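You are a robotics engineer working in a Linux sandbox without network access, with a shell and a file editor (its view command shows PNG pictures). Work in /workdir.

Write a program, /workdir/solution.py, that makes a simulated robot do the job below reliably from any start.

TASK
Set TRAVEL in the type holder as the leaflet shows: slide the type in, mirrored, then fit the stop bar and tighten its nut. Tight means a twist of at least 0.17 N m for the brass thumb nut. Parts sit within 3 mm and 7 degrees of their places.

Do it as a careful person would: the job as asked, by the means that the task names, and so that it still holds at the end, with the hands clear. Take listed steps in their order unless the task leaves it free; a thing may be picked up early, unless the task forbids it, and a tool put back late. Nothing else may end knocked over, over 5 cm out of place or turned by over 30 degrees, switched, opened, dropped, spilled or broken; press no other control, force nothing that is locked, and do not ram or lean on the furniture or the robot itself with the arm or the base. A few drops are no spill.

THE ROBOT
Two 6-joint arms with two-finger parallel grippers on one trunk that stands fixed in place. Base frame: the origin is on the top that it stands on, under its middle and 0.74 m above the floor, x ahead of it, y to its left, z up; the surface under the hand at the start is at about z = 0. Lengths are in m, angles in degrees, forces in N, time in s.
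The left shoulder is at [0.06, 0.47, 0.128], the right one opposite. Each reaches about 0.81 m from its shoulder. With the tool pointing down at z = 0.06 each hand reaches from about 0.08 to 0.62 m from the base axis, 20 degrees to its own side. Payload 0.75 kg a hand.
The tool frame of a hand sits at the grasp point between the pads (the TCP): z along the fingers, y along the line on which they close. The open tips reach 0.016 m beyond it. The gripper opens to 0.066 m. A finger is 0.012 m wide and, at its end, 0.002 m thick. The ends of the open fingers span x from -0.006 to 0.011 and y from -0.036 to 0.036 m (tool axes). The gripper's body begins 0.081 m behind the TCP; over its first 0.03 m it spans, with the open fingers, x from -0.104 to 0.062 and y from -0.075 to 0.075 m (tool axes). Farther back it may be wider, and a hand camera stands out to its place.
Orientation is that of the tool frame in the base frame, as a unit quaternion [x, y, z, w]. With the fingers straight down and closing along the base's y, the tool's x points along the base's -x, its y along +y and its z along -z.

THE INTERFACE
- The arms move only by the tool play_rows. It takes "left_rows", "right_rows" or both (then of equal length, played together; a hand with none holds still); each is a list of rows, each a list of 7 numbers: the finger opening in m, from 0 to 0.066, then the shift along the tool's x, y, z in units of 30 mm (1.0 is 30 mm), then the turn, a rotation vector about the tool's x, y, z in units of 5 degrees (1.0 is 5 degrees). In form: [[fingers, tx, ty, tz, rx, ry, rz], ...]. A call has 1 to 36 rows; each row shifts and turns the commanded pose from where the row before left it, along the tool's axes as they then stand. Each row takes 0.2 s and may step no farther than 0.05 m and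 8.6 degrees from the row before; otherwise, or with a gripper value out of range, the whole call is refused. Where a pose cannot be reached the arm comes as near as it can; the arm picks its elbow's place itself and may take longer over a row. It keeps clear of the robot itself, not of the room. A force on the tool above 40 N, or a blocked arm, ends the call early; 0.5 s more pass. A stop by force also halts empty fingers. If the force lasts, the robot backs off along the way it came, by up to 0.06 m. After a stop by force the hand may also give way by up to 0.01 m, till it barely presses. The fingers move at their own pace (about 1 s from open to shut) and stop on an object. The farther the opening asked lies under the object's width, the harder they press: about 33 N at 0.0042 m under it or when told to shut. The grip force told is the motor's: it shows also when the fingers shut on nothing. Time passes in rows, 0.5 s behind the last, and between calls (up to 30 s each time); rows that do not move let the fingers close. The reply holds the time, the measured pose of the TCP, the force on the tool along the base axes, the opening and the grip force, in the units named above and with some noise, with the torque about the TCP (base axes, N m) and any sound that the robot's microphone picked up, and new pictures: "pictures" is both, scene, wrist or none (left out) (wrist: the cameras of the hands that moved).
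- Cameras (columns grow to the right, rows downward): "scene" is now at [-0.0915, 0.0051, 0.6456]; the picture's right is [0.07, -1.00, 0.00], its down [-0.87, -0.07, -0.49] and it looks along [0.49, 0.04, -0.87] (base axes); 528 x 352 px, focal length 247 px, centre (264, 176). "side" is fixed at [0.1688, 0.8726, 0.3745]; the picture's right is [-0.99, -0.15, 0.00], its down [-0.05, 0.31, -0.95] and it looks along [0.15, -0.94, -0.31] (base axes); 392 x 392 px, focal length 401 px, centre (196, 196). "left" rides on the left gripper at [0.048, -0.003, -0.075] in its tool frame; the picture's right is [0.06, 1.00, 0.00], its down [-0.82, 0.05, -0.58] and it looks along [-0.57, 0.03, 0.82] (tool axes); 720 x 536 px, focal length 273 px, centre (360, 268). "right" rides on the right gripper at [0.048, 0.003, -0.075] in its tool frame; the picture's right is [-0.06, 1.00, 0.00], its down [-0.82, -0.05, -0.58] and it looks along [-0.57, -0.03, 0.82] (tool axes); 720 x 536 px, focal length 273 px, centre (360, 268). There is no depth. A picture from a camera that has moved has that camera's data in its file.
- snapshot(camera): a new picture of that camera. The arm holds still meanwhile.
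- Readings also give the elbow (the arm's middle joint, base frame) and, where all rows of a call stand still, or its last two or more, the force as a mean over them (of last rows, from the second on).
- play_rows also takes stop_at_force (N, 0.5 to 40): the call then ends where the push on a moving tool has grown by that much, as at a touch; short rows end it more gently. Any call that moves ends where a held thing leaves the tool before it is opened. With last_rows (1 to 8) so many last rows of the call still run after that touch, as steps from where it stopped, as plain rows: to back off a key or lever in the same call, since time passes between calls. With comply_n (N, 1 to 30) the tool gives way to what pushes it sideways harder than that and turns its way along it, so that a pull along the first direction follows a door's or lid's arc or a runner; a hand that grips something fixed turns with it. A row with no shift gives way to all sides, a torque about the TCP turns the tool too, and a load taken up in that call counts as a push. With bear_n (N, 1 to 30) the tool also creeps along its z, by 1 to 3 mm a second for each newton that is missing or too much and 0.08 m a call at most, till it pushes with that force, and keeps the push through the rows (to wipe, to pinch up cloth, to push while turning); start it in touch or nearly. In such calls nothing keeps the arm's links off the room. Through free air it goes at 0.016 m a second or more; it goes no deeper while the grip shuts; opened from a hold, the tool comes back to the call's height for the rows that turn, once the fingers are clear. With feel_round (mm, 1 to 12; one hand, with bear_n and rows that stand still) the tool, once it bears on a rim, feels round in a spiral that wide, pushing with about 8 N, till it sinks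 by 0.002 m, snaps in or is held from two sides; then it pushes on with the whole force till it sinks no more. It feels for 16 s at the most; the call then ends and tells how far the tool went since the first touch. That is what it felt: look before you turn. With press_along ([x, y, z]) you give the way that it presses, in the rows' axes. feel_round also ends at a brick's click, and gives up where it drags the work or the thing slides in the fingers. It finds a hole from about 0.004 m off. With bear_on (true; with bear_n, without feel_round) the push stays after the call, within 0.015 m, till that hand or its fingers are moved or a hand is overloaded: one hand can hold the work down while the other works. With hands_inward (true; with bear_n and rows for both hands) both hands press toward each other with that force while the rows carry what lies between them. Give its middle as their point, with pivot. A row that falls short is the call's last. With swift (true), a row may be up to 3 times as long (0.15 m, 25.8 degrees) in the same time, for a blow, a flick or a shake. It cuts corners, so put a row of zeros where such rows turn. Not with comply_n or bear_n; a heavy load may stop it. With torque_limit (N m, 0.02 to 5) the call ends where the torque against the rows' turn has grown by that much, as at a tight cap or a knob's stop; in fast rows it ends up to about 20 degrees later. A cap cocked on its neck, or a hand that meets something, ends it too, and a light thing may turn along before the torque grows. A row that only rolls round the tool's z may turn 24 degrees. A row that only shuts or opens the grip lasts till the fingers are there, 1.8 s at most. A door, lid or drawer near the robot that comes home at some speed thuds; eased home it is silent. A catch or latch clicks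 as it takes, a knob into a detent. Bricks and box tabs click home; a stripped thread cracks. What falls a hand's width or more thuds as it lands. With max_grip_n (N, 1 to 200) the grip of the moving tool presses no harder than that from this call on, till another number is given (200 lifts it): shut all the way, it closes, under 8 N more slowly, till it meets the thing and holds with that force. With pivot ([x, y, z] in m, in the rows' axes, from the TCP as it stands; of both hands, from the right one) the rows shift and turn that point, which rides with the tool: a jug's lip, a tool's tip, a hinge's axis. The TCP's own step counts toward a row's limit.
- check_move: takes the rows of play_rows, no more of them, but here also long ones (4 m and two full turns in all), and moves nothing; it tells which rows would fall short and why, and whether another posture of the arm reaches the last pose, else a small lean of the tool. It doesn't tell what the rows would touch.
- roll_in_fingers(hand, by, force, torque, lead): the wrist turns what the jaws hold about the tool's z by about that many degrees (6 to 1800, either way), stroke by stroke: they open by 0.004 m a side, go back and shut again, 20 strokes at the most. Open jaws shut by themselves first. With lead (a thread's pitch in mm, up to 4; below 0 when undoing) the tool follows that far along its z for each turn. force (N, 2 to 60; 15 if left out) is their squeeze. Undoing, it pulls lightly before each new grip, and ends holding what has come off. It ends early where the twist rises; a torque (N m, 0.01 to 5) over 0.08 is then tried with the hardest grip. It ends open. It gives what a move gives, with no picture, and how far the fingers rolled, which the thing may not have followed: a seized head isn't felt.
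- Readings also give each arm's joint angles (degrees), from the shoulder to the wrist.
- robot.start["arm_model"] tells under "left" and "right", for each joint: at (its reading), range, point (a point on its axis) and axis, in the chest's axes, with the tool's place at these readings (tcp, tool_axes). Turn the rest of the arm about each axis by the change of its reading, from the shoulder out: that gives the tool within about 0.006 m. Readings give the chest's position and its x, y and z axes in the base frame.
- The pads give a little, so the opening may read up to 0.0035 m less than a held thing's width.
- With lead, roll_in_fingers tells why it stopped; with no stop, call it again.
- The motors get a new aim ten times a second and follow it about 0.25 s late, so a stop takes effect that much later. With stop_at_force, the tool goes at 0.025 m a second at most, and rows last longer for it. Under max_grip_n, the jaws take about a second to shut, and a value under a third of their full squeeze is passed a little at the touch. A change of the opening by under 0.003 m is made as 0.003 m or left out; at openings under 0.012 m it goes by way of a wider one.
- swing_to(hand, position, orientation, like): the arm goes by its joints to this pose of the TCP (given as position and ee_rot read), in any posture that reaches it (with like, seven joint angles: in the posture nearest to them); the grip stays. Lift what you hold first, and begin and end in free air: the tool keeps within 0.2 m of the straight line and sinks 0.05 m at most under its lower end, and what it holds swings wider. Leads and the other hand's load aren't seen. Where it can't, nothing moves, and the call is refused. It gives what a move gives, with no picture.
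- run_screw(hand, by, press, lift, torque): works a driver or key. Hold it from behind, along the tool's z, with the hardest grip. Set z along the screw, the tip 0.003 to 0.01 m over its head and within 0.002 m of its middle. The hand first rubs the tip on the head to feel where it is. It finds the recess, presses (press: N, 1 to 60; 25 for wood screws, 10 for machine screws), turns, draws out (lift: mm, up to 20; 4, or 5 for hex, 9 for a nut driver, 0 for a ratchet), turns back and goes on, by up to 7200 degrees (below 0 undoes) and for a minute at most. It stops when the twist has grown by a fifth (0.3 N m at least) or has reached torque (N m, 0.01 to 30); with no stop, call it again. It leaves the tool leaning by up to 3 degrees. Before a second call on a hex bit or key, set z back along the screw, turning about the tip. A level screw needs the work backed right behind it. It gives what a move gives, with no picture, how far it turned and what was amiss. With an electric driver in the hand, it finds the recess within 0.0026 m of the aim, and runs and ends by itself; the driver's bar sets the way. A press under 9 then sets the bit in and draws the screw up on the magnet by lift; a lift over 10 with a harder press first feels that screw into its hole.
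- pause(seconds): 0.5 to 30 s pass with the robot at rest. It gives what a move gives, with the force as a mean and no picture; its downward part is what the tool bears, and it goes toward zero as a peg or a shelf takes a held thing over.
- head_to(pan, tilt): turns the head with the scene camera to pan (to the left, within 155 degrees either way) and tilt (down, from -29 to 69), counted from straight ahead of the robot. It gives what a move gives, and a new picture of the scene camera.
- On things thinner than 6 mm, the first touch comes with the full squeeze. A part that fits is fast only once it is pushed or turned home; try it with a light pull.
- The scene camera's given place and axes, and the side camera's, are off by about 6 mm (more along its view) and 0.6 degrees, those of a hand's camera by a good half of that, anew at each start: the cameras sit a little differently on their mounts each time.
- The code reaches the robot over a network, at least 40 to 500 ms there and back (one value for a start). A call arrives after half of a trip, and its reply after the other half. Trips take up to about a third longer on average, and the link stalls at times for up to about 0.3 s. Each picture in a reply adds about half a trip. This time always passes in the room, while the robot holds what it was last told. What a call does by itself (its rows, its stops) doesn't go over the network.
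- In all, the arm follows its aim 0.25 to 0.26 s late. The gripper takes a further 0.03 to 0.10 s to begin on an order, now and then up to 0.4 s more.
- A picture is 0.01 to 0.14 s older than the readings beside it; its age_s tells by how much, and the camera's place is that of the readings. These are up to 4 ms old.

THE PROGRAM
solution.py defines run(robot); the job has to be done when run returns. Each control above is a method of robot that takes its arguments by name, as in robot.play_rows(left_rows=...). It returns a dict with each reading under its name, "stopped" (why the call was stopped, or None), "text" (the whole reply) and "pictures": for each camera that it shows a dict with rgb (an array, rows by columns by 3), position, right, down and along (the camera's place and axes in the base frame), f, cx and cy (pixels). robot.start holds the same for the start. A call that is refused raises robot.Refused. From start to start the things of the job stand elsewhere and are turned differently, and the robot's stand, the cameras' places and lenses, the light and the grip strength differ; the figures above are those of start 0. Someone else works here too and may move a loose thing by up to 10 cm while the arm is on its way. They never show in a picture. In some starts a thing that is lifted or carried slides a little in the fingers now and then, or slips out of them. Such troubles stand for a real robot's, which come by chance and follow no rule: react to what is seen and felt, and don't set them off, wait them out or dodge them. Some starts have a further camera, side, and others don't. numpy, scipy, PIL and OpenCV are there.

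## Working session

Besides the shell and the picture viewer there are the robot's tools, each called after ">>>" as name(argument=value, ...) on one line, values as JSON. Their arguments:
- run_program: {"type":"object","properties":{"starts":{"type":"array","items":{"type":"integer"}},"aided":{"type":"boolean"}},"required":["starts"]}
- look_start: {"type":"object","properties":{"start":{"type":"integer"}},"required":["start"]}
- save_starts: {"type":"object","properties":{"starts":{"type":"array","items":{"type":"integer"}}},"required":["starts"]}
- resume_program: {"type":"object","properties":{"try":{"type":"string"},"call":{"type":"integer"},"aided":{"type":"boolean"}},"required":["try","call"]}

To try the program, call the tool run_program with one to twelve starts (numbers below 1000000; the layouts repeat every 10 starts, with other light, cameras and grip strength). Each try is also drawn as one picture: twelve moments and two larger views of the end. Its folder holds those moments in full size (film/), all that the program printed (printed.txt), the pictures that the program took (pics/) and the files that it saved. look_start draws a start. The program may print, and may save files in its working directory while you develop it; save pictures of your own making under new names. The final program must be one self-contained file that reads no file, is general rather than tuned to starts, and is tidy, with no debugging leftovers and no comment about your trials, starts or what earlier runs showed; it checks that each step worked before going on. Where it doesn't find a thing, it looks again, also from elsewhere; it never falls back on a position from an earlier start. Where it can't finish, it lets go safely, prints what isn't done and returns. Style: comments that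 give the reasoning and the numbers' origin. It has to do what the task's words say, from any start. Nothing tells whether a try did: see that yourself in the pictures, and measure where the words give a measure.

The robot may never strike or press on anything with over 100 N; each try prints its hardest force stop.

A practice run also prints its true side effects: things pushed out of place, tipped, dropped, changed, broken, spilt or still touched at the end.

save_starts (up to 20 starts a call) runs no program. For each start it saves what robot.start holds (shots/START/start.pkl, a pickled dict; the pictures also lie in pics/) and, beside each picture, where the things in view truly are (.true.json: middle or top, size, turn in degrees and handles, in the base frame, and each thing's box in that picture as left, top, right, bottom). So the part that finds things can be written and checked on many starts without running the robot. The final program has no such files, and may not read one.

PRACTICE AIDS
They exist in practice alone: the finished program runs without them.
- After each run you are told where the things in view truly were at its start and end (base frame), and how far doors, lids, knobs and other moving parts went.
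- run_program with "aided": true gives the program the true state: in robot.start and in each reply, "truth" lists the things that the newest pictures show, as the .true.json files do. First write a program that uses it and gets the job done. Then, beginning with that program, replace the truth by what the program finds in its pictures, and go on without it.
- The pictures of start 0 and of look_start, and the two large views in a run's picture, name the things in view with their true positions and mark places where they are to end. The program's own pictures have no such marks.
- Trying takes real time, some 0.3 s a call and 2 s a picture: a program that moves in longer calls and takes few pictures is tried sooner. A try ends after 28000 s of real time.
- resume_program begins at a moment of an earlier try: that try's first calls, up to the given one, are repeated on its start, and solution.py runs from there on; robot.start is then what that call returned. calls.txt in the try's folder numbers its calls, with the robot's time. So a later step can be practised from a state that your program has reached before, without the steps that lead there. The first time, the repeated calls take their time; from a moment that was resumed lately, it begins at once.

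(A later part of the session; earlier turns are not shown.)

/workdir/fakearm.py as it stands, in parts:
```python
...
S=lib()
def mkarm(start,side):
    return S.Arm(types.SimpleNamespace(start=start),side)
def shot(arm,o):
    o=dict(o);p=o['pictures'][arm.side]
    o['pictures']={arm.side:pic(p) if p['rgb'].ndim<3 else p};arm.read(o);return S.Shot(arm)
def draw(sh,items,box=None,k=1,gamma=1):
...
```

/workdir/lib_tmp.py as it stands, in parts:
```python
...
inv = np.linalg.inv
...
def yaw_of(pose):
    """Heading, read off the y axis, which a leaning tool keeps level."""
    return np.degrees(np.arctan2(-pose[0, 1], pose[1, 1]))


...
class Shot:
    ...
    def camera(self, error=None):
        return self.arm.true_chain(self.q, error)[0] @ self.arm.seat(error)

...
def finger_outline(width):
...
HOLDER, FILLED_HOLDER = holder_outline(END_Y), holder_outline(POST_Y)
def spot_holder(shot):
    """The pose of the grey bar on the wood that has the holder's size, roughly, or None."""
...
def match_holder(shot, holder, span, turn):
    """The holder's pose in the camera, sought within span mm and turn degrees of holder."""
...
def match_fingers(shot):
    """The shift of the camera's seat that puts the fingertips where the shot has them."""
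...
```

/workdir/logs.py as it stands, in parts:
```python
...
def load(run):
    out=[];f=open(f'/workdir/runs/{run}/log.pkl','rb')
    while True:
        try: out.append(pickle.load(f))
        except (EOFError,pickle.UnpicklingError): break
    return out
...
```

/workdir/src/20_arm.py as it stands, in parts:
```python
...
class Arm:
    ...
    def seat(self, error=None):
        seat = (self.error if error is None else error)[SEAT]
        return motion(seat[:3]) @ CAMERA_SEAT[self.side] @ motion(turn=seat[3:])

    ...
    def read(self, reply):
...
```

```bash
cd /workdir && cat src/60_job.py
```

```text
# --------------------------------------------------------------------- job

# The leaflet's order, from the closed end of the channel, and where each part is to sit.
LINE = [LETTERS[name] for name in ("ornament", *"LEVART", "ornament")] + [SPACER]
PARTS = LINE + [BAR, NUT]
HOMES = [at(0, END_Y - 2 * sum(part.half[1] for part in LINE[:k]) - LINE[k].half[1], LANDING)
         for k in range(len(LINE))] + [at(0, POST_Y, RAILS), at(POST_X, POST_Y, RAILS + BAR.top)]

TRAY = 4.0          # height of the trays' felt
CLEAR = 62.0        # fingertips this high carry any part over the stud
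STAGE_Y = -100.0    # where parts are set down on the landing
OVER_RAILS = RAILS + 5      # fingertips this high clear the rails and reach 6 mm down a type's body
TIGHT = 0.17        # N m, from the task
TRIES = 6

# Views of the holder for calibration, in its frame: x, y, z, yaw, lean.
VIEWS = {
    "left": [(30, 0, 150, 0, 0), (10, 40, 90, 0, 15), (35, -50, 80, 0, -10), (0, 60, 110, -90, 0),
             (0, -30, 75, -90, 0), (20, 110, 100, -40, 0), (0, 0, 120, 60, 10), (0, -70, 75, 90, 0),
             (0, -80, 60, 0, 0)],
    "right": [(0, -170, 150, 90, 20), (0, -120, 80, 90, 25), (-30, -160, 110, 135, 10),
              (30, -160, 110, 45, 10), (20, -190, 120, 0, 0), (0, -200, 80, 90, 0)],
}
OVERVIEWS = {"left": [down(320, 160, 230), down(400, 220, 230), down(280, 280, 230, -90), down(260, 60, 230)],
             "right": [down(310, -60, 230, 60, 10), down(300, -100, 230, 90, 25), down(240, 0, 230, 30)]}
PARK = {"left": down(290, 400, 150), "right": down(240, -260, 200)}
# Middles of the patches of the table that are searched for parts, each in one picture.
PATCHES = [(x, y) for y in (450, 350, -100, 0, 100, 250, -200) for x in (230, 370)]
AROUND = [(0, 0), (0, 80), (0, -80), (90, 45), (90, -45), (-90, 45), (-90, -45)]
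# Sideways shifts with which a hole is tried on its post; its chamfer catches from 1 mm off.
FEELERS = [(0, 0), (0, 0), (0, 1), (0, -1), (1, 0), (-1, 0)]


class Job:
    def __init__(self, robot):
        self.left, self.right = Arm(robot, "left"), Arm(robot, "right")
        self.busy = self.left               # the arm that is not parked
        self.source = None                  # where its fingers took the part that they carry
        self.holder = None
        self.poses = [None] * len(PARTS)    # where each part was last seen
        self.lost_at = np.array(PATCHES[0])     # where a search for a lost part begins
        self.done = 0                       # how many of the parts are set

    part = property(lambda self: PARTS[self.done])
    home = property(lambda self: HOMES[self.done])

    def local(self, pose):
        """A pose's point in the holder's frame."""
        return moved(inv(self.holder), pose[:3, 3])

    # ---- moving

    def rise(self, arm):
        if arm.pose[2, 3] < CLEAR - 4:
            arm.move(at(z=CLEAR - arm.pose[2, 3]) @ arm.pose, pace=8, rest=0)

    def park(self, arm):
        if norm(gap(arm.pose, PARK[arm.side])[:3]) > 20:
            self.rise(arm)
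            arm.move(PARK[arm.side])

    def view(self, arm, goal, opening=None):
        """Up, across and down to goal, once the other arm is out of the way; takes a picture there."""
        self.park(self.right if arm is self.left else self.left)
        self.busy = arm
        if norm(gap(arm.pose, goal)[:2]) > 5 or opening is not None:
            self.rise(arm)
            arm.opening = opening or arm.opening
            if goal[2, 3] < CLEAR - 4:
                arm.move(at(z=CLEAR - goal[2, 3]) @ goal, rest=0)
        arm.move(goal, picture=True)
        return arm.look()

    def let_go(self):
        """Frees the hand after a trouble. What it still carries goes back to where it stood."""
        arm, source, self.source = self.busy, self.source, None
        if source is not None and arm.width > 8:
            self.view(arm, at(z=5) @ source)
            arm.move(source, pace=2, touching=True)
        arm.relax()
        if arm.opening == 0:
            arm.set_fingers(arm.width + 8)
        self.rise(arm)

    # ---- seeing

    def overview(self, arm):
        """A picture from high up that shows the holder, and its rough pose."""
        for pose in OVERVIEWS[arm.side]:
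            shot = self.view(arm, pose, OPEN)
            holder = spot_holder(shot)
            if holder is not None:
                return shot, holder
        raise Trouble("the holder is not in sight")

    def calibrate(self, arm):
        """Learns the arm's hidden errors from pictures of the holder, which also ties both arms together."""
        arm.error, arm.frame = np.zeros(len(ERROR_SIGMA)), np.eye(4)
        shot, holder = self.overview(arm)
        arm.error[SEAT][:3] = match_fingers(shot)
        sights = []
        for view in [None] + VIEWS[arm.side]:
            if view is not None:
                if not arm.reaches(holder @ down(*view)):
                    continue
                shot = self.view(arm, holder @ down(*view))
            rough = len(sights) < 4
            pose, share, count = match_holder(shot, holder, 15 if rough else 6, 5 if rough else 2)
            if share > 0.5 and count > 40:
                sights.append((shot, pose))
                holder, _ = calibrate(arm, sights, holder, closely=False)
        if len(sights) < 0.6 * len(VIEWS[arm.side]):
            raise Trouble("too few pictures show the holder clearly")
        holder, shares = calibrate(arm, sights, holder, closely=True)
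        note("cal", arm.side, holder[:2, 3], round(yaw_of(holder), 2), np.array(shares[:len(sights)]), np.array(shares[len(sights):]))  # DEV
        if min(shares[:len(sights)]) < 0.45:
            raise Trouble("the pictures of the holder do not agree")
        if arm is self.left:
            self.holder = holder
        arm.frame = self.holder @ inv(holder)

    def track_holder(self, arm):
        """Follows small shifts of the holder in the hand's present picture."""
        shot = arm.look()
        to_camera = inv(shot.camera()) @ self.holder
        numbers, [(share, count)] = fit([(shot, FILLED_HOLDER, lambda n: nudged(to_camera, n))], np.zeros(6),
                                        np.r_[2, 2, 0.01, 1e-4, 1e-4, 0.01], (8, 4, 2))
        note("      holder", numbers[:2], round(np.degrees(numbers[5]), 2), round(share, 2), count)  # DEV
        if share < 0.45:
            raise Trouble("the holder is not where it was")
        self.holder = self.holder @ at(*numbers[:2], 0, np.degrees(numbers[5]))

    def find_holder(self):
        """Finds the holder anew, however far it has gone."""
        shot, holder = self.overview(self.left)
        holder = shot.camera() @ match_holder(shot, holder, 15, 5)[0]
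        self.holder = at(*holder[:2, 3], 0, yaw_of(holder))
        self.track_holder(self.left)
        self.view(self.left, self.holder @ down(15, -40, 100))
        self.track_holder(self.left)

    def survey(self, x, y):
        """A picture of a patch of the table from the nearer hand, or None if it is out of reach."""
        arm, yaw = (self.left, -90) if y > 60 else (self.right, 90)
        for lean in (0, 15, 30):
            pose = down(x, y, 20, yaw, lean) @ motion((-10, 0, -110))
            if 100 < x < 520 and arm.reaches(pose):
                return self.view(arm, pose, OPEN)
        return None

    def search(self, patches, wanted):
        """Looks at one patch after another until the wanted parts are found."""
        for patch in patches:
            missing = [k for k in wanted if self.poses[k] is None]
            shot = self.survey(*patch) if missing else None
            for k in missing if shot else []:
                near_holder = np.all(np.abs(self.local(at(*patch))[:2]) < np.add(HOLDER_HALF, 80))
                floors = (TRAY, HOMES[k][2, 3]) if near_holder else (TRAY,)
                others = [self.holder @ home for home in HOMES[:min(self.done, len(LINE))]]
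                others += [pose for pose in self.poses[self.done:] if pose is not None]
                for score, pose in (hit for floor in floors for hit in identify(shot, PARTS[k], patch, (95, 75), floor)):
                    if all(norm(gap(pose, other)[:2]) > 10 for other in others):
                        note("found", PARTS[k].name, pose[:3, 3], round(yaw_of(pose)), round(score, 2))  # DEV
                        self.poses[k] = pose
                        break

    def locate(self):
        """The pose of the part in work. If it is lost, the search begins below the hand."""
        if self.poses[self.done] is None:
            self.search([self.lost_at + step for step in AROUND] + PATCHES, [self.done])
        if self.poses[self.done] is None:
            raise Trouble("the %s is nowhere to be seen" % self.part.name)
        return self.poses[self.done]

    def see(self, arm, pose, hanging=False):
        seen = track(arm.look(), self.part, pose, hanging)
        if seen is None:
            raise Trouble("the %s is not where it should be" % self.part.name)
        return facing(seen, pose, self.part)

    # ---- handling

    def grasps(self, pose):
        """Ways to take the part, best first: arm, fingertips in the part's frame, and the width
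        there. The left hand takes a type by its sides, which leaves its foot free for the rails,
        and the bar by its ends. The right hand faces the other way, and leans to reach the holder."""
        part = self.part
        height = {BAR: 3.5, NUT: 8}.get(part, 12)
        for arm, lean in ((self.left, 0), (self.right, 20), (self.left, -15), (self.left, -30), (self.left, 20)):
            crosswise = (part is BAR) != (arm is self.right)
            ahead = (90 if arm is self.right else -20) - yaw_of(pose)
            yaws = ahead + np.array([0, -45, 45]) if part is NUT else 90 * crosswise + np.array([0, 180])
            for yaw in sorted(yaws, key=lambda yaw: abs(wrapped(yaw - ahead))):
                grip = down(0, 0, height + abs(lean) / 20, yaw, lean)
                if part is NUT and not lean:
                    grip = grip @ motion((TIP[0], 0, 0))    # on the wrist's axis
                yield arm, grip, 2 * part.half[0 if crosswise else 1]

    def pick(self, pose):
        """Takes the part up. Gives the arm and the part's pose in its hand."""
        part = self.part
        for _ in range(3):
            for arm, grip, width in self.grasps(pose):
                lookout = at(z=CLEAR - (pose @ grip)[2, 3]) @ pose @ grip
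                if arm.reaches(lookout, pose @ grip):
                    break
            else:
                raise Trouble("neither hand reaches the " + part.name)
            found = identify(self.view(arm, lookout, min(OPEN, width + 18)), part, pose[:2, 3], 50, pose[2, 3])
            if not found:
                raise Trouble("the %s is not where it was" % part.name)
            pose, before = facing(found[0][1], pose, part), pose
            note("   look", arm.side, part.name, gap(before, pose)[:3], round(yaw_of(pose) - yaw_of(before), 1), round(found[0][0], 2))  # DEV
            if norm(gap(before, pose)[:2]) < 8 and abs(wrapped(yaw_of(pose) - yaw_of(before))) < 8:
                break
        arm.opening = min(OPEN, width + 12)
        arm.move(at(z=part.top + 4 - grip[2, 3]) @ pose @ grip, pace=8, picture=True)
        pose = self.see(arm, pose)
        arm.move(pose @ grip, pace=4)
        arm.settle(pose @ grip, 0.9)
        arm.set_fingers(0, rest=5, max_grip_n=200)
        note("   width", round(arm.width - width, 1), arm.reply[arm.side + "_grip_force"])  # DEV
        if not -3.5 < arm.width - width < 1:
            raise Trouble("the fingers did not close squarely on the " + part.name)
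        x, y, z = self.local(pose)
        if part in LINE and abs(x) < MOUTH_HALF and MOUTH_Y - 16 < y < 0 and z < RAILS - 4:
            # Its foot may be under the rails.
            held = inv(arm.pose) @ pose
            arm.move(self.holder @ at(y=STAGE_Y - y) @ inv(self.holder) @ arm.pose, pace=4, touching=True)
            pose = arm.pose @ held
        self.source = arm.pose
        return arm, inv(arm.pose) @ pose

    def release(self, arm, opening):
        arm.relax()
        self.source = None
        arm.set_fingers(opening)

    def hover(self, arm, held, place):
        """Brings the held part over its place and sees both again. Gives its pose in the hand."""
        goal = self.holder @ place @ inv(held)
        self.view(arm, at(z=CLEAR - goal[2, 3]) @ goal)
        self.track_holder(arm)
        return inv(arm.pose) @ self.see(arm, arm.pose @ held, hanging=True)

    def put(self, arm, held, place, opening):
        """Stands the held part on the landing and opens the fingers that far."""
        held = self.hover(arm, held, place)
        goal = self.holder @ place @ inv(held)
        arm.move(at(z=4) @ goal, pace=8)
        arm.settle(at(z=3) @ goal, 0.8)
        arm.move(at(z=-1) @ goal, pace=2, touching=True)
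        note("   down", gap(arm.pose, goal)[:3])  # DEV
        self.release(arm, opening)

    def fetch(self, place, heading=0):
        """Gets the part into the upright left hand, if need be by way of the landing. Gives its
        pose in the hand and, of the places that look the same, that with the hand nearest to heading."""
        arm, held = self.pick(self.locate())
        for _ in range(2):
            if arm is self.left and tilt_of(held) > 170:
                return held, facing(place, down(yaw=heading) @ held, self.part)
            stage = at(0, STAGE_Y, LANDING, (90 if arm is self.right else 0) - yaw_of(inv(held)))
            self.put(arm, held, stage, arm.width + 16)
            arm, held = self.pick(self.holder @ stage)
        raise Trouble("the left hand does not reach the landing")

    # ---- the type

    def type_at(self, y):
        """How far along the channel the type has really got, if it is near y."""
        self.track_holder(self.left)
        return self.local(self.see(self.left, self.holder @ at(0, y, LANDING)))[1]

    def slide(self, end):
        """Takes the type from the stage into the channel, loose between the fingers so that the
        rails can guide it. Each step puts the course right; the first ones are short, since
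        joints turn back there."""
        arm = self.left
        yaw = 180 * round(yaw_of(inv(self.holder) @ arm.pose) / 180)
        for y in [STAGE_Y + 3, STAGE_Y + 9, *np.arange(STAGE_Y + 25, end - 5, 20), end]:
            goal = self.holder @ down(0, y, OVER_RAILS, yaw)
            arm.move(goal, pace=5, picture=y == end)
            if norm(gap(arm.pose, goal)[:3]) > 2.5: note("      slide", y, gap(arm.pose, goal)[:3])  # DEV
            if norm(gap(arm.pose, goal)[:3]) > 6:
                raise Trouble("the %s jams in the channel" % self.part.name)
        return self.type_at(end - 1)

    def push(self, start):
        """Pushes the type home with the back of one finger, since none fits between two pieces.
        The hand leans by 15 degrees, so that the other finger passes over those already set."""
        arm, home = self.left, self.home[1, 3]

        def pusher(y, z=0):
            tip = 0, y - self.part.half[1], OVER_RAILS + z
            return self.holder @ motion(tip, (np.radians(15), 0, 0)) @ down(y=OPEN / 2)

        arm.move(at(z=max(0, OVER_RAILS + 16 - arm.pose[2, 3])) @ arm.pose, pace=8)
        arm.opening = OPEN
        arm.move(pusher(start - 5, 16), pace=8)
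        arm.move(pusher(start - 5), pace=5)
        for y in np.linspace(start - 5, home - 3, 4 + int((home - start) / 30))[1:]:
            arm.move(pusher(y), pace=3)
        for over in (0.5, 1.5, 3, 4):
            arm.move(pusher(home + over), pace=2, touching=True, picture=True)
            short = home - self.type_at(home)
            note("   push", over, round(short, 2), gap(arm.pose, pusher(home))[:3], arm.reply["left_contact_force"])  # DEV
            if short < 0.6:
                break
        arm.move(pusher(home - 4), pace=4)
        if abs(short) > 1.5:
            raise Trouble("the %s stops %.1f mm short" % (self.part.name, short))

    def set_type(self):
        x, y, z = self.local(self.locate())
        if abs(x) < 4 and THROAT_Y < y < END_Y and z < RAILS - 4:     # in the channel from an earlier try
            self.view(self.left, self.holder @ down(0, y, CLEAR), OPEN)
            y = self.type_at(y)
        else:
            held, place = self.fetch(at(0, STAGE_Y, LANDING))
            self.put(self.left, held, place, 2 * self.part.half[1] + 2.5)
            y = self.slide(max(THROAT_Y + 13, self.home[1, 3] - 14))
        self.push(y)

    # ---- the stop bar and its nut

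    def line_up(self, held, place, shift):
        """Holds the part 2 mm over the stud, in line with place. Gives the fingertips' pose for
        the place, and the part's in the hand."""
        arm, over = self.left, at(z=STUD_TOP + 2 - place[2, 3])
        held = self.hover(arm, held, place)
        arm.move(at(z=2) @ over @ self.holder @ place @ inv(held), pace=4, picture=True)
        held = inv(arm.pose) @ self.see(arm, arm.pose @ held, hanging=True)
        goal = self.holder @ at(*shift) @ place @ inv(held)
        arm.settle(over @ goal, 0.5)
        return goal, held

    def bar_seated(self):
        """Looks whether the bar lies on the rails. The posts hide a quarter of its edges."""
        shot = self.view(self.left, self.holder @ down(0, POST_Y, CLEAR), OPEN)
        self.track_holder(self.left)
        pose, share, likeness = examine(shot, BAR, self.holder @ self.home)
        note("   seated", self.local(pose) - self.home[:3, 3], round(share, 2), likeness)  # DEV
        return min(share, likeness) > 0.6 and norm(self.local(pose) - self.home[:3, 3]) < 2.5

    def lower_bar(self, goal):
        """Past the stud's top, past the pin's, and home; tells whether the bar got there."""
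        arm = self.left
        for height in (STUD_TOP - 5, PIN_TOP - 4, RAILS - 0.5):
            step = at(z=height - RAILS) @ goal
            arm.move(step, pace=1.5, touching=True)
            note("   bar", height, gap(arm.pose, step)[:3], arm.reply["left_contact_force"])  # DEV
            if arm.pose[2, 3] - step[2, 3] > 3.2:   # the arm may lag by 2.5 mm in free air
                return False
        return True

    def set_bar(self):
        if self.poses[self.done] is None and self.bar_seated():     # it was lost, but fell into place
            return
        held, place = self.fetch(self.home, 90)
        for shift in FEELERS:
            goal, held = self.line_up(held, place, shift)
            if self.lower_bar(goal):
                break
        else:
            raise Trouble("the stop bar does not go over the posts")
        self.release(self.left, OPEN)
        if not self.bar_seated():
            raise Trouble("the stop bar is not seated")

    def start_nut(self):
        """Stands the nut on the stud and turns it until the thread holds it against a light pull."""
        arm = self.left
        held, place = self.fetch(at(POST_X, POST_Y, STUD_TOP - 1), 90)
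        for shift in FEELERS:
            goal, held = self.line_up(held, place, shift)
            arm.move(at(z=-2) @ goal, pace=1.5, touching=True)
            note("   nut down", gap(arm.pose, goal)[:3], arm.reply["left_contact_force"])  # DEV
            arm.roll(270)
            low = arm.pose
            note("   nut rolled", low[2, 3] - goal[2, 3], arm.reply["left_contact_force"], arm.reply["stopped"])  # DEV
            arm.move(at(z=5) @ low, pace=2, touching=True)
            note("   nut pull", arm.pose[2, 3] - low[2, 3], arm.pose[2, 3] - goal[2, 3], arm.reply["left_contact_force"])  # DEV
            if arm.pose[2, 3] - low[2, 3] < 2.5:
                return self.release(arm, 38)
            arm.roll(-270)      # undoes whatever may have caught
        raise Trouble("the thumb nut does not take the thread")

    def over_nut(self, height, yaw):
        """Brings the open fingers round the nut, whose underside is near that height. It has to
        be in the middle of the pads, or they walk off it when they slip. Gives the height as seen."""
        arm, nut = self.left, at(POST_X, POST_Y, height)
        grip = nut @ down(0, 0, 7.5, yaw)
        arm.move(self.holder @ grip, pace=6, picture=True)
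        seen = self.local(self.see(arm, self.holder @ nut))
        self.holder = self.holder @ at(*(seen - nut[:3, 3])[:2])    # the holder creeps under the strokes
        arm.settle(self.holder @ grip, 0.7)
        return seen[2]

    def tighten(self):
        """Twists the nut with a hard grip until it is well past tight, or the pads slip. Gives the
        most that three readings in a row showed beyond the wrist's own friction, in N m."""
        arm, idle, twists = self.left, [], [0, 0]
        self.over_nut(self.home[2, 3], 30)
        for _ in range(5):
            arm.roll(3, rest=0)
            idle.append(arm.twist())
        arm.set_fingers(0, rest=6, max_grip_n=200)
        best = 0
        while len(twists) < (32 if best > TIGHT / 2 else 16) and best < 1.6 * TIGHT and arm.roll(3, rest=0):
            twists.append(arm.twist() - np.mean(idle[1:]))
            best = max(best, np.mean(twists[-3:]))
        note("   tighten", np.array(idle), np.array(twists), round(best, 3), arm.width, arm.reply["stopped"])  # DEV
        arm.set_fingers(38)
        return best

    def set_nut(self):
        arm = self.left
        if norm((self.local(self.locate()) - self.home[:3, 3])[:2]) > 5:
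            self.start_nut()
            height = STUD_TOP - 2
        else:
            height = np.clip(self.locate()[2, 3], self.home[2, 3], STUD_TOP - 2)
            self.view(arm, self.holder @ down(POST_X, POST_Y, CLEAR), 38)
        # The nut has some 7 mm to go at 1 mm a turn, in strokes of three quarters of a turn.
        for _ in range(24):
            seen = self.over_nut(height, 90)
            arm.set_fingers(0, rest=6, max_grip_n=20)
            free = arm.move(self.holder @ down(POST_X, POST_Y, height + 6.5, -180), touching=True, torque_limit=0.13)
            note("   stroke", round(height, 1), round(seen, 1), free, round(yaw_of(arm.pose)), round(arm.twist(), 2), arm.width, self.local(arm.pose), arm.reply["stopped"])  # DEV
            turned = (95 - yaw_of(inv(self.holder) @ arm.pose)) % 360
            height = max(self.home[2, 3], height - turned / 360)
            arm.set_fingers(38)
            if seen < self.home[2, 3] + 3 and (not free or height == self.home[2, 3]):
                if self.tighten() > 1.15 * TIGHT:
                    return
        raise Trouble("the thumb nut does not come tight")

    # ---- the whole

    def recover(self):
        """Frees the hand and forgets what may have moved."""
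        self.let_go()
        self.lost_at = self.busy.pose[:2, 3]
        self.poses[self.done] = None
        self.find_holder()

    def attempt(self, step, recover):
        for count in range(TRIES):
            try:
                if count:
                    recover()
                return step()
            except Trouble as trouble:
                if count == TRIES - 1:
                    raise
                print("Trying again, as %s." % trouble)
                note("   TROUBLE", trouble, self.busy.side, self.busy.pose[:3, 3], self.busy.width, self.busy.reply["text"][:300])  # DEV

    def misplaced(self):
        """The names of the parts that a last look does not show at their places."""
        names = []
        for part, home in zip(PARTS, HOMES):
            if part in (PARTS[0], PARTS[5]):    # one picture shows half of the holder
                self.view(self.left, self.holder @ down(0, home[1, 3] - 35, 85))
                self.track_holder(self.left)
            pose, share, _ = examine(self.left.look(), part, self.holder @ home)
            note("   final", part.name, self.local(pose) - home[:3, 3], round(share, 2))  # DEV
            if part is not BAR and (share < 0.6 or norm(self.local(pose) - home[:3, 3]) > 3):
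                names.append(part.name)
        return names

    def run(self):
        for arm in (self.left, self.right):
            self.attempt(lambda: self.calibrate(arm), self.let_go)
        self.attempt(lambda: self.search(PATCHES, range(len(PARTS))), self.let_go)
        self.set_parts()

    def set_parts(self):
        while self.done < len(PARTS):
            note("==", self.part.name)  # DEV
            self.attempt({BAR: self.set_bar, NUT: self.set_nut}.get(self.part, self.set_type), self.recover)
            self.done += 1
        names = self.misplaced()
        if names:
            raise Trouble("the last look does not show these at their places: " + ", ".join(names))


def run(robot):
    job = Job(robot)
    try:
        job.run()
        print("TRAVEL is set, the stop bar is on and its nut is tight.")
    except Trouble as trouble:
        print("Stopped, as %s." % trouble)
        if job.done < len(PARTS):
            print("Not done: %s." % ", ".join(part.name for part in PARTS[job.done:]))
    try:
        job.let_go()
        job.park(job.busy)
    except Trouble as trouble:
        print("The hand is not parked, as %s." % trouble)
```

```bash
cd /workdir && cat build.sh exp/rec.py exp/dev.py exp/r4.py mkresume.py rep.py sub.py fakearm.py n1.py logs.py show.py; ls; ls runs | tail -30
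```

```text
#!/bin/bash
# usage: build.sh [dev files...]
cd /workdir; cat src/*.py "$@" > solution.py; python -m py_compile solution.py && wc -l solution.py
import pickle, numpy as np, cv2
class Rec:
    def __init__(s,robot):
        s.r=robot;s.start=robot.start;s.Refused=robot.Refused;s.f=open('log.pkl','wb');s.tag='';s.n=-1
        s.dump('start',{},robot.start)
    def dump(s,name,kw,o):
        s.n+=1;o=dict(o);o['pictures']={c:{**p,'rgb':cv2.imencode('.png',p['rgb'])[1]} for c,p in o.get('pictures',{}).items()}
        pickle.dump((name,kw,o,s.tag),s.f);s.f.flush()
    def __getattr__(s,name):
        def f(**kw):
            o=getattr(s.r,name)(**kw);s.last=o;s.dump(name,kw,o);return o
        return f

import traceback,time
np.set_printoptions(precision=2,suppress=True,linewidth=200,legacy='1.25')
REC=[None];JOB=[None]
def note(*a):
    print('%4d'%REC[0].n if REC[0] else '',*a)
_init=Job.__init__
def _i(self,robot): _init(self,robot);JOB[0]=self
Job.__init__=_i
_run=run
def run(robot):
    REC[0]=Rec(robot)
    try: _run(REC[0])
    finally:
        job=JOB[0];print('cpu',time.process_time())
        pickle.dump({a.side:(a.error,a.frame) for a in (job.left,job.right)}|{'holder':job.holder},open('cal.pkl','wb'))
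def run(robot):
    job=resumed(robot)
    job.done=9;job.poses[9]=at(340.66,-25,4,88);job.poses[10]=at(280.4,-50.4,4,0)
    job.track_holder(job.left)
    job.set_parts()
"""mkresume.py run call : writes exp/state.py with the job's state after that call"""
from lag import *
import base64
run,call=sys.argv[1],int(sys.argv[2])
L,A,H=arms(run);st={'start':{k:v for k,v in L[0][2].items() if k not in('pictures','truth')},'holder':H}
for s in A:
    D=[d for d in lagdata(run,s) if d['i']<=call];st[s]=(A[s].error,A[s].frame,D[-1]['aims'][-1])
    st[s+'_opening']=[1000*kw[s+'_rows'][-1][0] for n,kw,o,t in L[1:call+1] if kw.get(s+'_rows')][-1:];st[s+'_opening']=(st[s+'_opening']+[66])[0]
st['now']={k:v for k,v in [o for n,kw,o,t in L[:call+1] if n!='snapshot'][-1].items() if k not in('pictures','truth')}|{'pictures':{}}
open('exp/state.py','w').write('\nimport base64,pickle\nSTATE=pickle.loads(base64.b64decode(%r))\n'%base64.b64encode(pickle.dumps(st)).decode()+'''
def resumed(robot):
    robot.start={**STATE['start'],**STATE['now']}
    REC[0]=Rec(robot);job=Job(REC[0]);job.holder=STATE['holder']
    for a in(job.left,job.right):
        a.error,a.frame,a.aim=STATE[a.side];a.opening=STATE[a.side+'_opening']
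    pickle.dump({a.side:(a.error,a.frame) for a in (job.left,job.right)}|{'holder':job.holder}|{a.side+'_aim':a.aim for a in (job.left,job.right)},open('cal.pkl','wb'))
    return job
''')
"""rep.py NNN : short report of a batch"""
import sys,glob,re,numpy as np
for d in sorted(glob.glob('runs/%s_start*'%sys.argv[1]),key=lambda s:int(s.split('start')[1])):
    T=open(d+'/printed.txt').read().split('\n');print('#####',d,[l for l in T if l.startswith(('TRAVEL','Stopped','Not done','The hand','Traceback'))])
    first=True
    for l in T:
        if '==' in l: first=False
        m=re.search(r'\[(.*?)\]',l);v=np.array(m.group(1).split(),float) if m and ',' not in m.group(1) else None
        show='TROUBLE' in l or ('found' in l and not first) or 'tighten' in l or ' slide ' in l or 'nut pull' in l or 'nut down' in l
        if ' look ' in l and v is not None: show=np.hypot(*v[:2])>4 or float(l.split()[-1])<.86
        if ' track ' in l: show=np.abs(v).max()>2.3 or float(l.split()[-1])<.78
        if ' stroke ' in l: show='False' in l
        if ' holder ' in l and v is not None and 'TROUBLE' not in l: show=np.abs(v).max()>1.6 or float(l.split()[-2])<.6
        if ' push ' in l: show=float(l.split()[2])>2
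        if ' bar ' in l[:14]: show=v[2]<-2.5
        if 'seated' in l and 'TROUBLE' not in l: show=float(l.split()[-2])<.72
        if ' cal ' in l: show=min(map(float,re.findall(r'\[(.*?)\]',l)[1].split()))<.65
        if show: print(l[:170].replace('; the commanded pose is now the measured one',''))
def sub(p,pairs):
    s=open(p).read()
    for a,b in pairs:
        assert s.count(a)==1,(p,a,s.count(a))
        s=s.replace(a,b)
    open(p,'w').write(s)
import importlib,sys,glob,pickle,types
import numpy as np
from logs import load,pic
np.set_printoptions(precision=2,suppress=True,linewidth=200)
def lib():
    src=''.join(open(f).read() for f in sorted(glob.glob('/workdir/src/*.py')))
    open('/workdir/lib_tmp.py','w').write(src+'\ndef note(*a): print(*a)\n')
    import lib_tmp;return lib_tmp
S=lib()
def mkarm(start,side):
    return S.Arm(types.SimpleNamespace(start=start),side)
def shot(arm,o):
    o=dict(o);p=o['pictures'][arm.side]
    o['pictures']={arm.side:pic(p) if p['rgb'].ndim<3 else p};arm.read(o);return S.Shot(arm)
def draw(sh,items,box=None,k=1,gamma=1):
    import cv2
    im=(255*(sh.rgb[...,::-1]/255.)**gamma).astype(np.uint8);x0,y0=0,0
    if box is not None: x0,y0,x1,y1=[int(v) for v in box];im=cv2.copyMakeBorder(im,200,200,200,200,0)[y0+200:y1+200,x0+200:x1+200]
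    im=cv2.resize(im,None,fx=k,fy=k,interpolation=cv2.INTER_CUBIC)
    for P,M in items:
        for u in sh.project(S.moved(M,P)):
            cv2.circle(im,tuple(np.int32(((u-[x0,y0]+.5)*k-.5)*16)),16 if k>1 else 10,(255,0,255),-1,cv2.LINE_AA,4)
    return im
def arms(run):
    L=load(run);c=pickle.load(open(f'/workdir/runs/{run}/cal.pkl','rb'));A={}
    for s in('left','right'):
        A[s]=mkarm(L[0][2],s);A[s].error,A[s].frame=c[s]
    return L,A,c['holder']
from fakearm import *
import cv2
def shots(run,side):
    L,A,H=arms(run);a=A[side];last=None
    for i,(n,k,o,t) in enumerate(L):
        if 'left_position' in o: last=o
        if side in o.get('pictures',{}) and i:
            yield i,shot(a,{**last,'pictures':o['pictures']}),H,a
if __name__=='__main__':
  ims=[]
  for run,want in (('019_start1',(407,)),('019_start2',(373,378,385,442,457,550)),('019_start0',(391,464,418))):
    for i,sh,H,a in shots(run,'left'):
        if i not in want: continue
        P=np.linalg.inv(H)@a.pose
        onl=P[1,3]<-70
        c=(H@S.at(0 if onl else 19,-100 if onl else -43))[:2,3]
        if i==391: c=np.array([335.2,55.7])
        fl=13 if (onl or i==391) else P[2,3]-8
        f=S.find(sh,S.NUT,c,8,fl);print(run,i,P[:3,3],[(round(s,2),p[:3,3]) for s,p in f])
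        N=np.linalg.inv(sh.camera())@f[0][1]
        c=sh.project(S.moved(N,[0,0,12]))
        idx,uv,ac,shown=S.find_edges(sh,S.NUT.outline,N,2)
        im=draw(sh,[],(c[0]-56,c[1]-56,c[0]+56,c[1]+56),3,.8)[:330,:330]
        im2=draw(sh,[(S.NUT.outline.points[shown],N)],(c[0]-56,c[1]-56,c[0]+56,c[1]+56),3,.8)[:330,:330]
        ims.append(np.vstack([im,im2]))
  cv2.imwrite('v/a.png',np.vstack([np.hstack(ims[:5]),np.hstack(ims[5:10])]))
import pickle,cv2,numpy as np
def load(run):
    out=[];f=open(f'/workdir/runs/{run}/log.pkl','rb')
    while True:
        try: out.append(pickle.load(f))
        except (EOFError,pickle.UnpicklingError): break
    return out
def pic(p):
    return {**p,'rgb':cv2.imdecode(p['rgb'],1)}
"""show.py run a:b|i,j [box] [k] : montage of wrist pictures"""
from logs import *
import cv2,sys,os
if os.path.exists('v/a.png'): os.remove('v/a.png')
items=[]
for spec in sys.argv[1].split('+'):
    run,sel=spec.split('/');L=load(run);has=[i for i,(n,k,o,t) in enumerate(L) if o.get('pictures') and i]
    if ':' in sel: a,b=sel.split(':');idx=[i for i in has if int(a)<=i<=int(b or 1e9)]
    else: idx=[int(v) for v in sel.split(',') if int(v) in has]
    items+=[(i,L[i][2]['pictures']) for i in idx]
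box=tuple(map(int,sys.argv[2].split(','))) if len(sys.argv)>2 else (260,110,470,290);k=float(sys.argv[3]) if len(sys.argv)>3 else 2
ims=[]
for i,p in items:
    im=pic(p.get('left') or p.get('right') or list(p.values())[0])['rgb'][box[1]:box[3],box[0]:box[2],::-1]
    im=cv2.resize((255*(im/255.)**.7).astype(np.uint8),None,fx=k,fy=k,interpolation=cv2.INTER_CUBIC);cv2.putText(im,str(i),(3,16),0,.55,(255,0,255),2);ims.append(im)
n=max(1,1700//ims[0].shape[1]);n=min(n,len(ims));ims+=[np.zeros_like(ims[0])]*(-len(ims)%n)
cv2.imwrite('v/a.png',np.vstack([np.hstack(ims[i:i+n]) for i in range(0,len(ims),n)]))
__pycache__
an1.py
an2.pkl
an2.py
an3.py
an3b.py
an4.py
an5.py
an6.py
ba0.py
build.sh
exp
fakearm.py
g1.py
g2.py
gl.pkl
hf.py
kin.py
lag.py
lag2.py
lag3.py
lag4.py
lag5.py
lay.py
lib_tmp.py
logs.py
mkresume.py
mont.py
n1.py
n10.py
n2.py
n3.py
n4.py
n5.py
n6.py
n7.py
n8.py
n9.py
pics
po.pkl
rep.py
runs
shots
show.py
solution.py
src
start0
sub.py
summ.py
t1.py
t10.py
t11.py
t12.py
t13.py
t14.py
t15.py
t16.py
t17.py
t18.py
t19.py
t2.py
t20.py
t3.py
t4.py
t5.py
t6.py
t7.py
t8.py
t9.py
v
010_start4
011_start3
012_start3
013_start3
014_start3
015_start3
016_start3
017_start3
018_start3
019_start0
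019_start1
019_start2
019_start4
020_start1
020_start4
020_start5
020_start6
020_start7
020_start9
021_start7
022_start21
022_start29
022_start30
022_start32
022_start33
022_start34
022_start35
022_start36
022_start38
022_start7
```

View /workdir/start0/pics/000_scene.png

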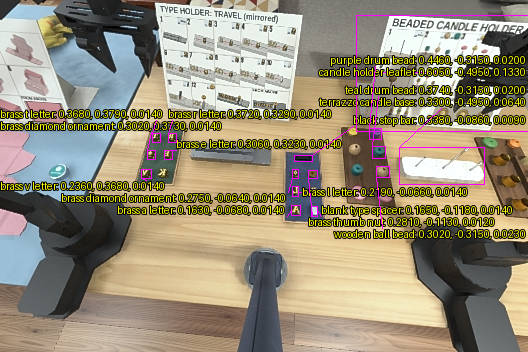

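```bash
cd /workdir && head -60 runs/022_start38/printed.txt | cut -c1-220; python show.py 022_start38/10:40 0,0,720,536 0.55
```

```text
  11 cal left [324.72 178.06] -0.57 [0.94 0.93 0.82 0.87 0.78 0.8  0.89 0.97 0.87 0.89] [1. 1. 1. 1. 1. 1. 1. 1. 1. 1.]
  19 cal right [317.78 140.97] 5.28 [0.73 0.63 0.52 0.52] [0.21 0.22 0.21 0.32]
  21 found ornament [282.54 454.56   3.84] 5 1.0
  21 found E [287.25 405.32   3.78] 6 1.0
  21 found V [217.27 448.4    3.76] 5 0.99
  22 found R [353.38 411.22   3.78] 5 1.0
  22 found T [348.62 460.67   4.17] 5 0.98
  26 found thumb nut [281.58 -27.14   7.13] 0 1.0
  28 found L [222.94  17.01   9.83] 3 0.9
  28 found A [164.81  14.15   8.84] 2 0.94
  28 found ornament [283.16  21.46   6.08] 2 0.88
  28 found spacer [169.24 -37.89  18.46] 2 1.0
  29 found stop bar [338.71 -14.83  19.11] 91 0.99
  29 == ornament
  31    look left ornament [-0.12  0.1  -0.62] 0.2 1.0
  32       track ornament [-0.38  0.09 -0.28] [-0.   -0.    0.66] 1.0
  34    width -1.0 32.1
  36       holder [0.08 0.23] -0.01 0.9 156
  36       track ornament [ 0.05 -0.44 -0.31] [ 0.46 -0.01  0.3 ] 1.0
  39    down [ 0.24  0.1  -0.68]
  52       holder [-0.49  0.36] -0.03 0.95 62
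  52       track ornament [-0.08 -0.4  -0.11] [ 0.01 -0.   -0.3 ] 1.0
  59       holder [-0.34  0.61] 0.1 0.93 53
  59       track ornament [-0.06 -0.15 -0.33] [-0.    0.    0.05] 1.0
  59    push 0.5 0.15 [-0.41  0.32  0.8 ] [2.9, -2.3, -0.1]
  60 == L
  62    look left L [ -2.93 -43.79  -5.33] 0.4 1.0
  63    look left L [ 0.17 -0.94 -0.24] 0.0 0.99
  64       track L [ 0.2   0.02 -0.6 ] [-0.01 -0.03  0.18] 0.99
  67    width -1.5 31.7
  69       holder [ 0.86 -1.28] -0.06 0.91 154
  69       track L [ 0.9   1.19 -0.13] [ 1.05 -2.77 -0.12] 0.91
  74    down [-0.14 -0.66 -1.03]
  87       holder [-0.4  0.5] 0.02 0.9 69
  87       track L [-0.8  -0.58  0.49] [-0.01 -0.05  0.41] 0.9
  94       holder [-0.31  0.49] 0.0 0.88 59
  94       track L [-0.52 -0.16  0.01] [-0.01 -0.01  0.13] 0.97
  94    push 0.5 0.16 [-0.23 -0.1  -0.31] [2.0, -3.5, -0.2]
  95 == E
  97    look left E [-0.39 -0.32 -0.13] -0.1 1.0
  98       track E [0. 0. 0.] [-0.  0.  0.] 0
Trying again, as the E is not where it should be.
  98    TROUBLE the E is not where it should be left [287.55 406.16  29.75] 27.900000000000002 time: 236.0
left_position: [0.295, 0.41, 0.0474]
left_ee_rot: [-0.032, 0.999, 0.006, 0.008]
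left_contact_force: [0.4, -0.9, 0.9]
left_wrist_torque: [-0.02, 0.04, 0.06]
left_width: 0.0279
left_grip_force: 0.1
left_joint angles: [15.1, -10.2, 0.0, 138.7, -1.3, 50.9, 19.5]
left_elbow: [0.065, 0.4688, 0
 101       holder [-0.11 -0.01] 0.02 0.9 234
 102       holder [ 0.09 -0.19] 0.09 0.88 229
 103 found E [265.89 459.75   4.36] -15 1.0
 104    look left E [-0.9   0.52 -0.91] -0.2 0.97
 105       track E [-0.35 -0.4  -0.22] [0.02 0.03 0.05] 0.96
 107    width -1.0 32.1
 109       holder [-0.01  0.07] 0.11 0.92 156
 109       track E [-0.89  1.04  0.35] [ 0.31  1.35 -0.  ] 0.97
 115    down [-0.99  0.72 -1.81]
```

View /workdir/v/a.png

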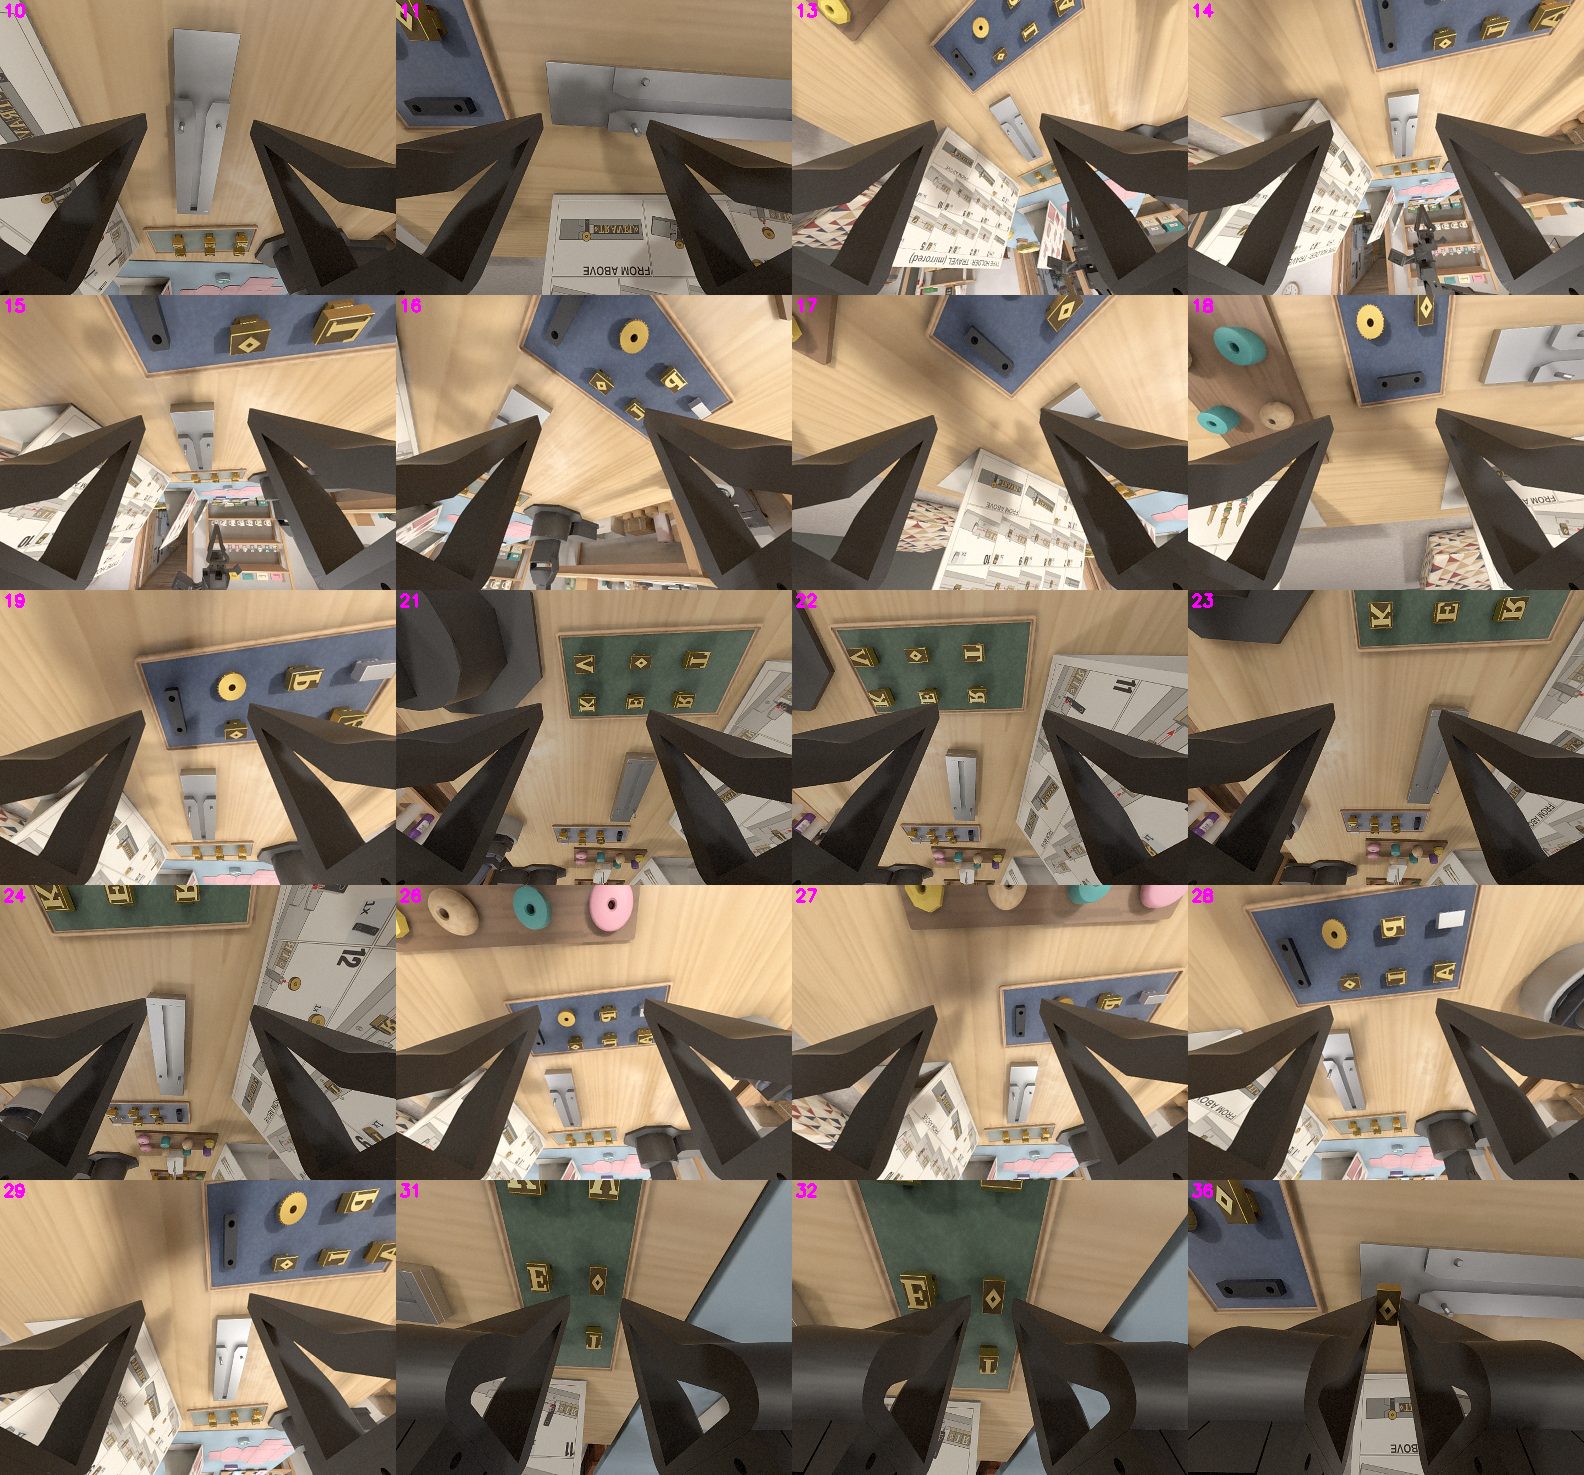

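```bash
cd /workdir && cat > c1.py <<'E'
from fakearm import *
import cv2,sys,time
def calshots(run,side):
    L=load(run);T=open(f'runs/{run}/printed.txt').read().split('\n')
    ends=[int(l.split()[0]) for l in T if ' cal ' in l]
    a=mkarm(L[0][2],side);last=None;out=[]
    lo,hi=(1,ends[0]) if side=='left' else (ends[0]+1,ends[1])
    for i,(n,k,o,t) in enumerate(L[:hi+1]):
        if 'left_position' in o: last=o
        if i>=lo and side in o.get('pictures',{}): out.append((i,{**last,'pictures':o['pictures']}))
    tr=[t for t in L[0][2].get('truth',[]) if 'holder' in str(t.get('name','')) and 'leaflet' not in t['name'] and 'candle' not in t['name']]
    return a,out,tr
if __name__=='__main__':
    a,out,tr=calshots('022_start38','right');print(tr)
    sh=shot(a,out[0][1]);H=S.spot_holder(sh);print(H[:3,3],S.yaw_of(H))
    print(S.match_fingers(sh))
    for i,o in out: print(i,S.match_fingers(shot(a,o)))
    a.error[S.SEAT][:3]=S.match_fingers(sh)
    pose,share,count=S.match_holder(sh,H,15,5);print(share,count,(sh.camera()@pose)[:3,3])
    im1=draw(sh,[(S.HOLDER.points,np.linalg.inv(sh.camera())@H)],(300,130,520,330),4)
    im2=draw(sh,[(S.HOLDER.points,pose),(S.finger_outline(sh.width).points,np.linalg.inv(a.seat()))],(240,130,520,330),4)
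    cv2.imwrite('v/a.png',np.hstack([im1,im2]))
E
python c1.py
```

```text
[]
[351. 130.   0.] -0.0
[-2.69  0.84  5.48]
13 [-2.69  0.84  5.48]
14 [-2.69  0.84  5.48]
15 [-2.72  1.34  5.48]
16 [-2.72  1.34  5.48]
17 [-2.72  1.34  5.48]
18 [-2.69  0.84  5.48]
19 [-2.69  0.84  5.48]
0.6914600550964187 251 [352.16 134.05 -10.93]
```

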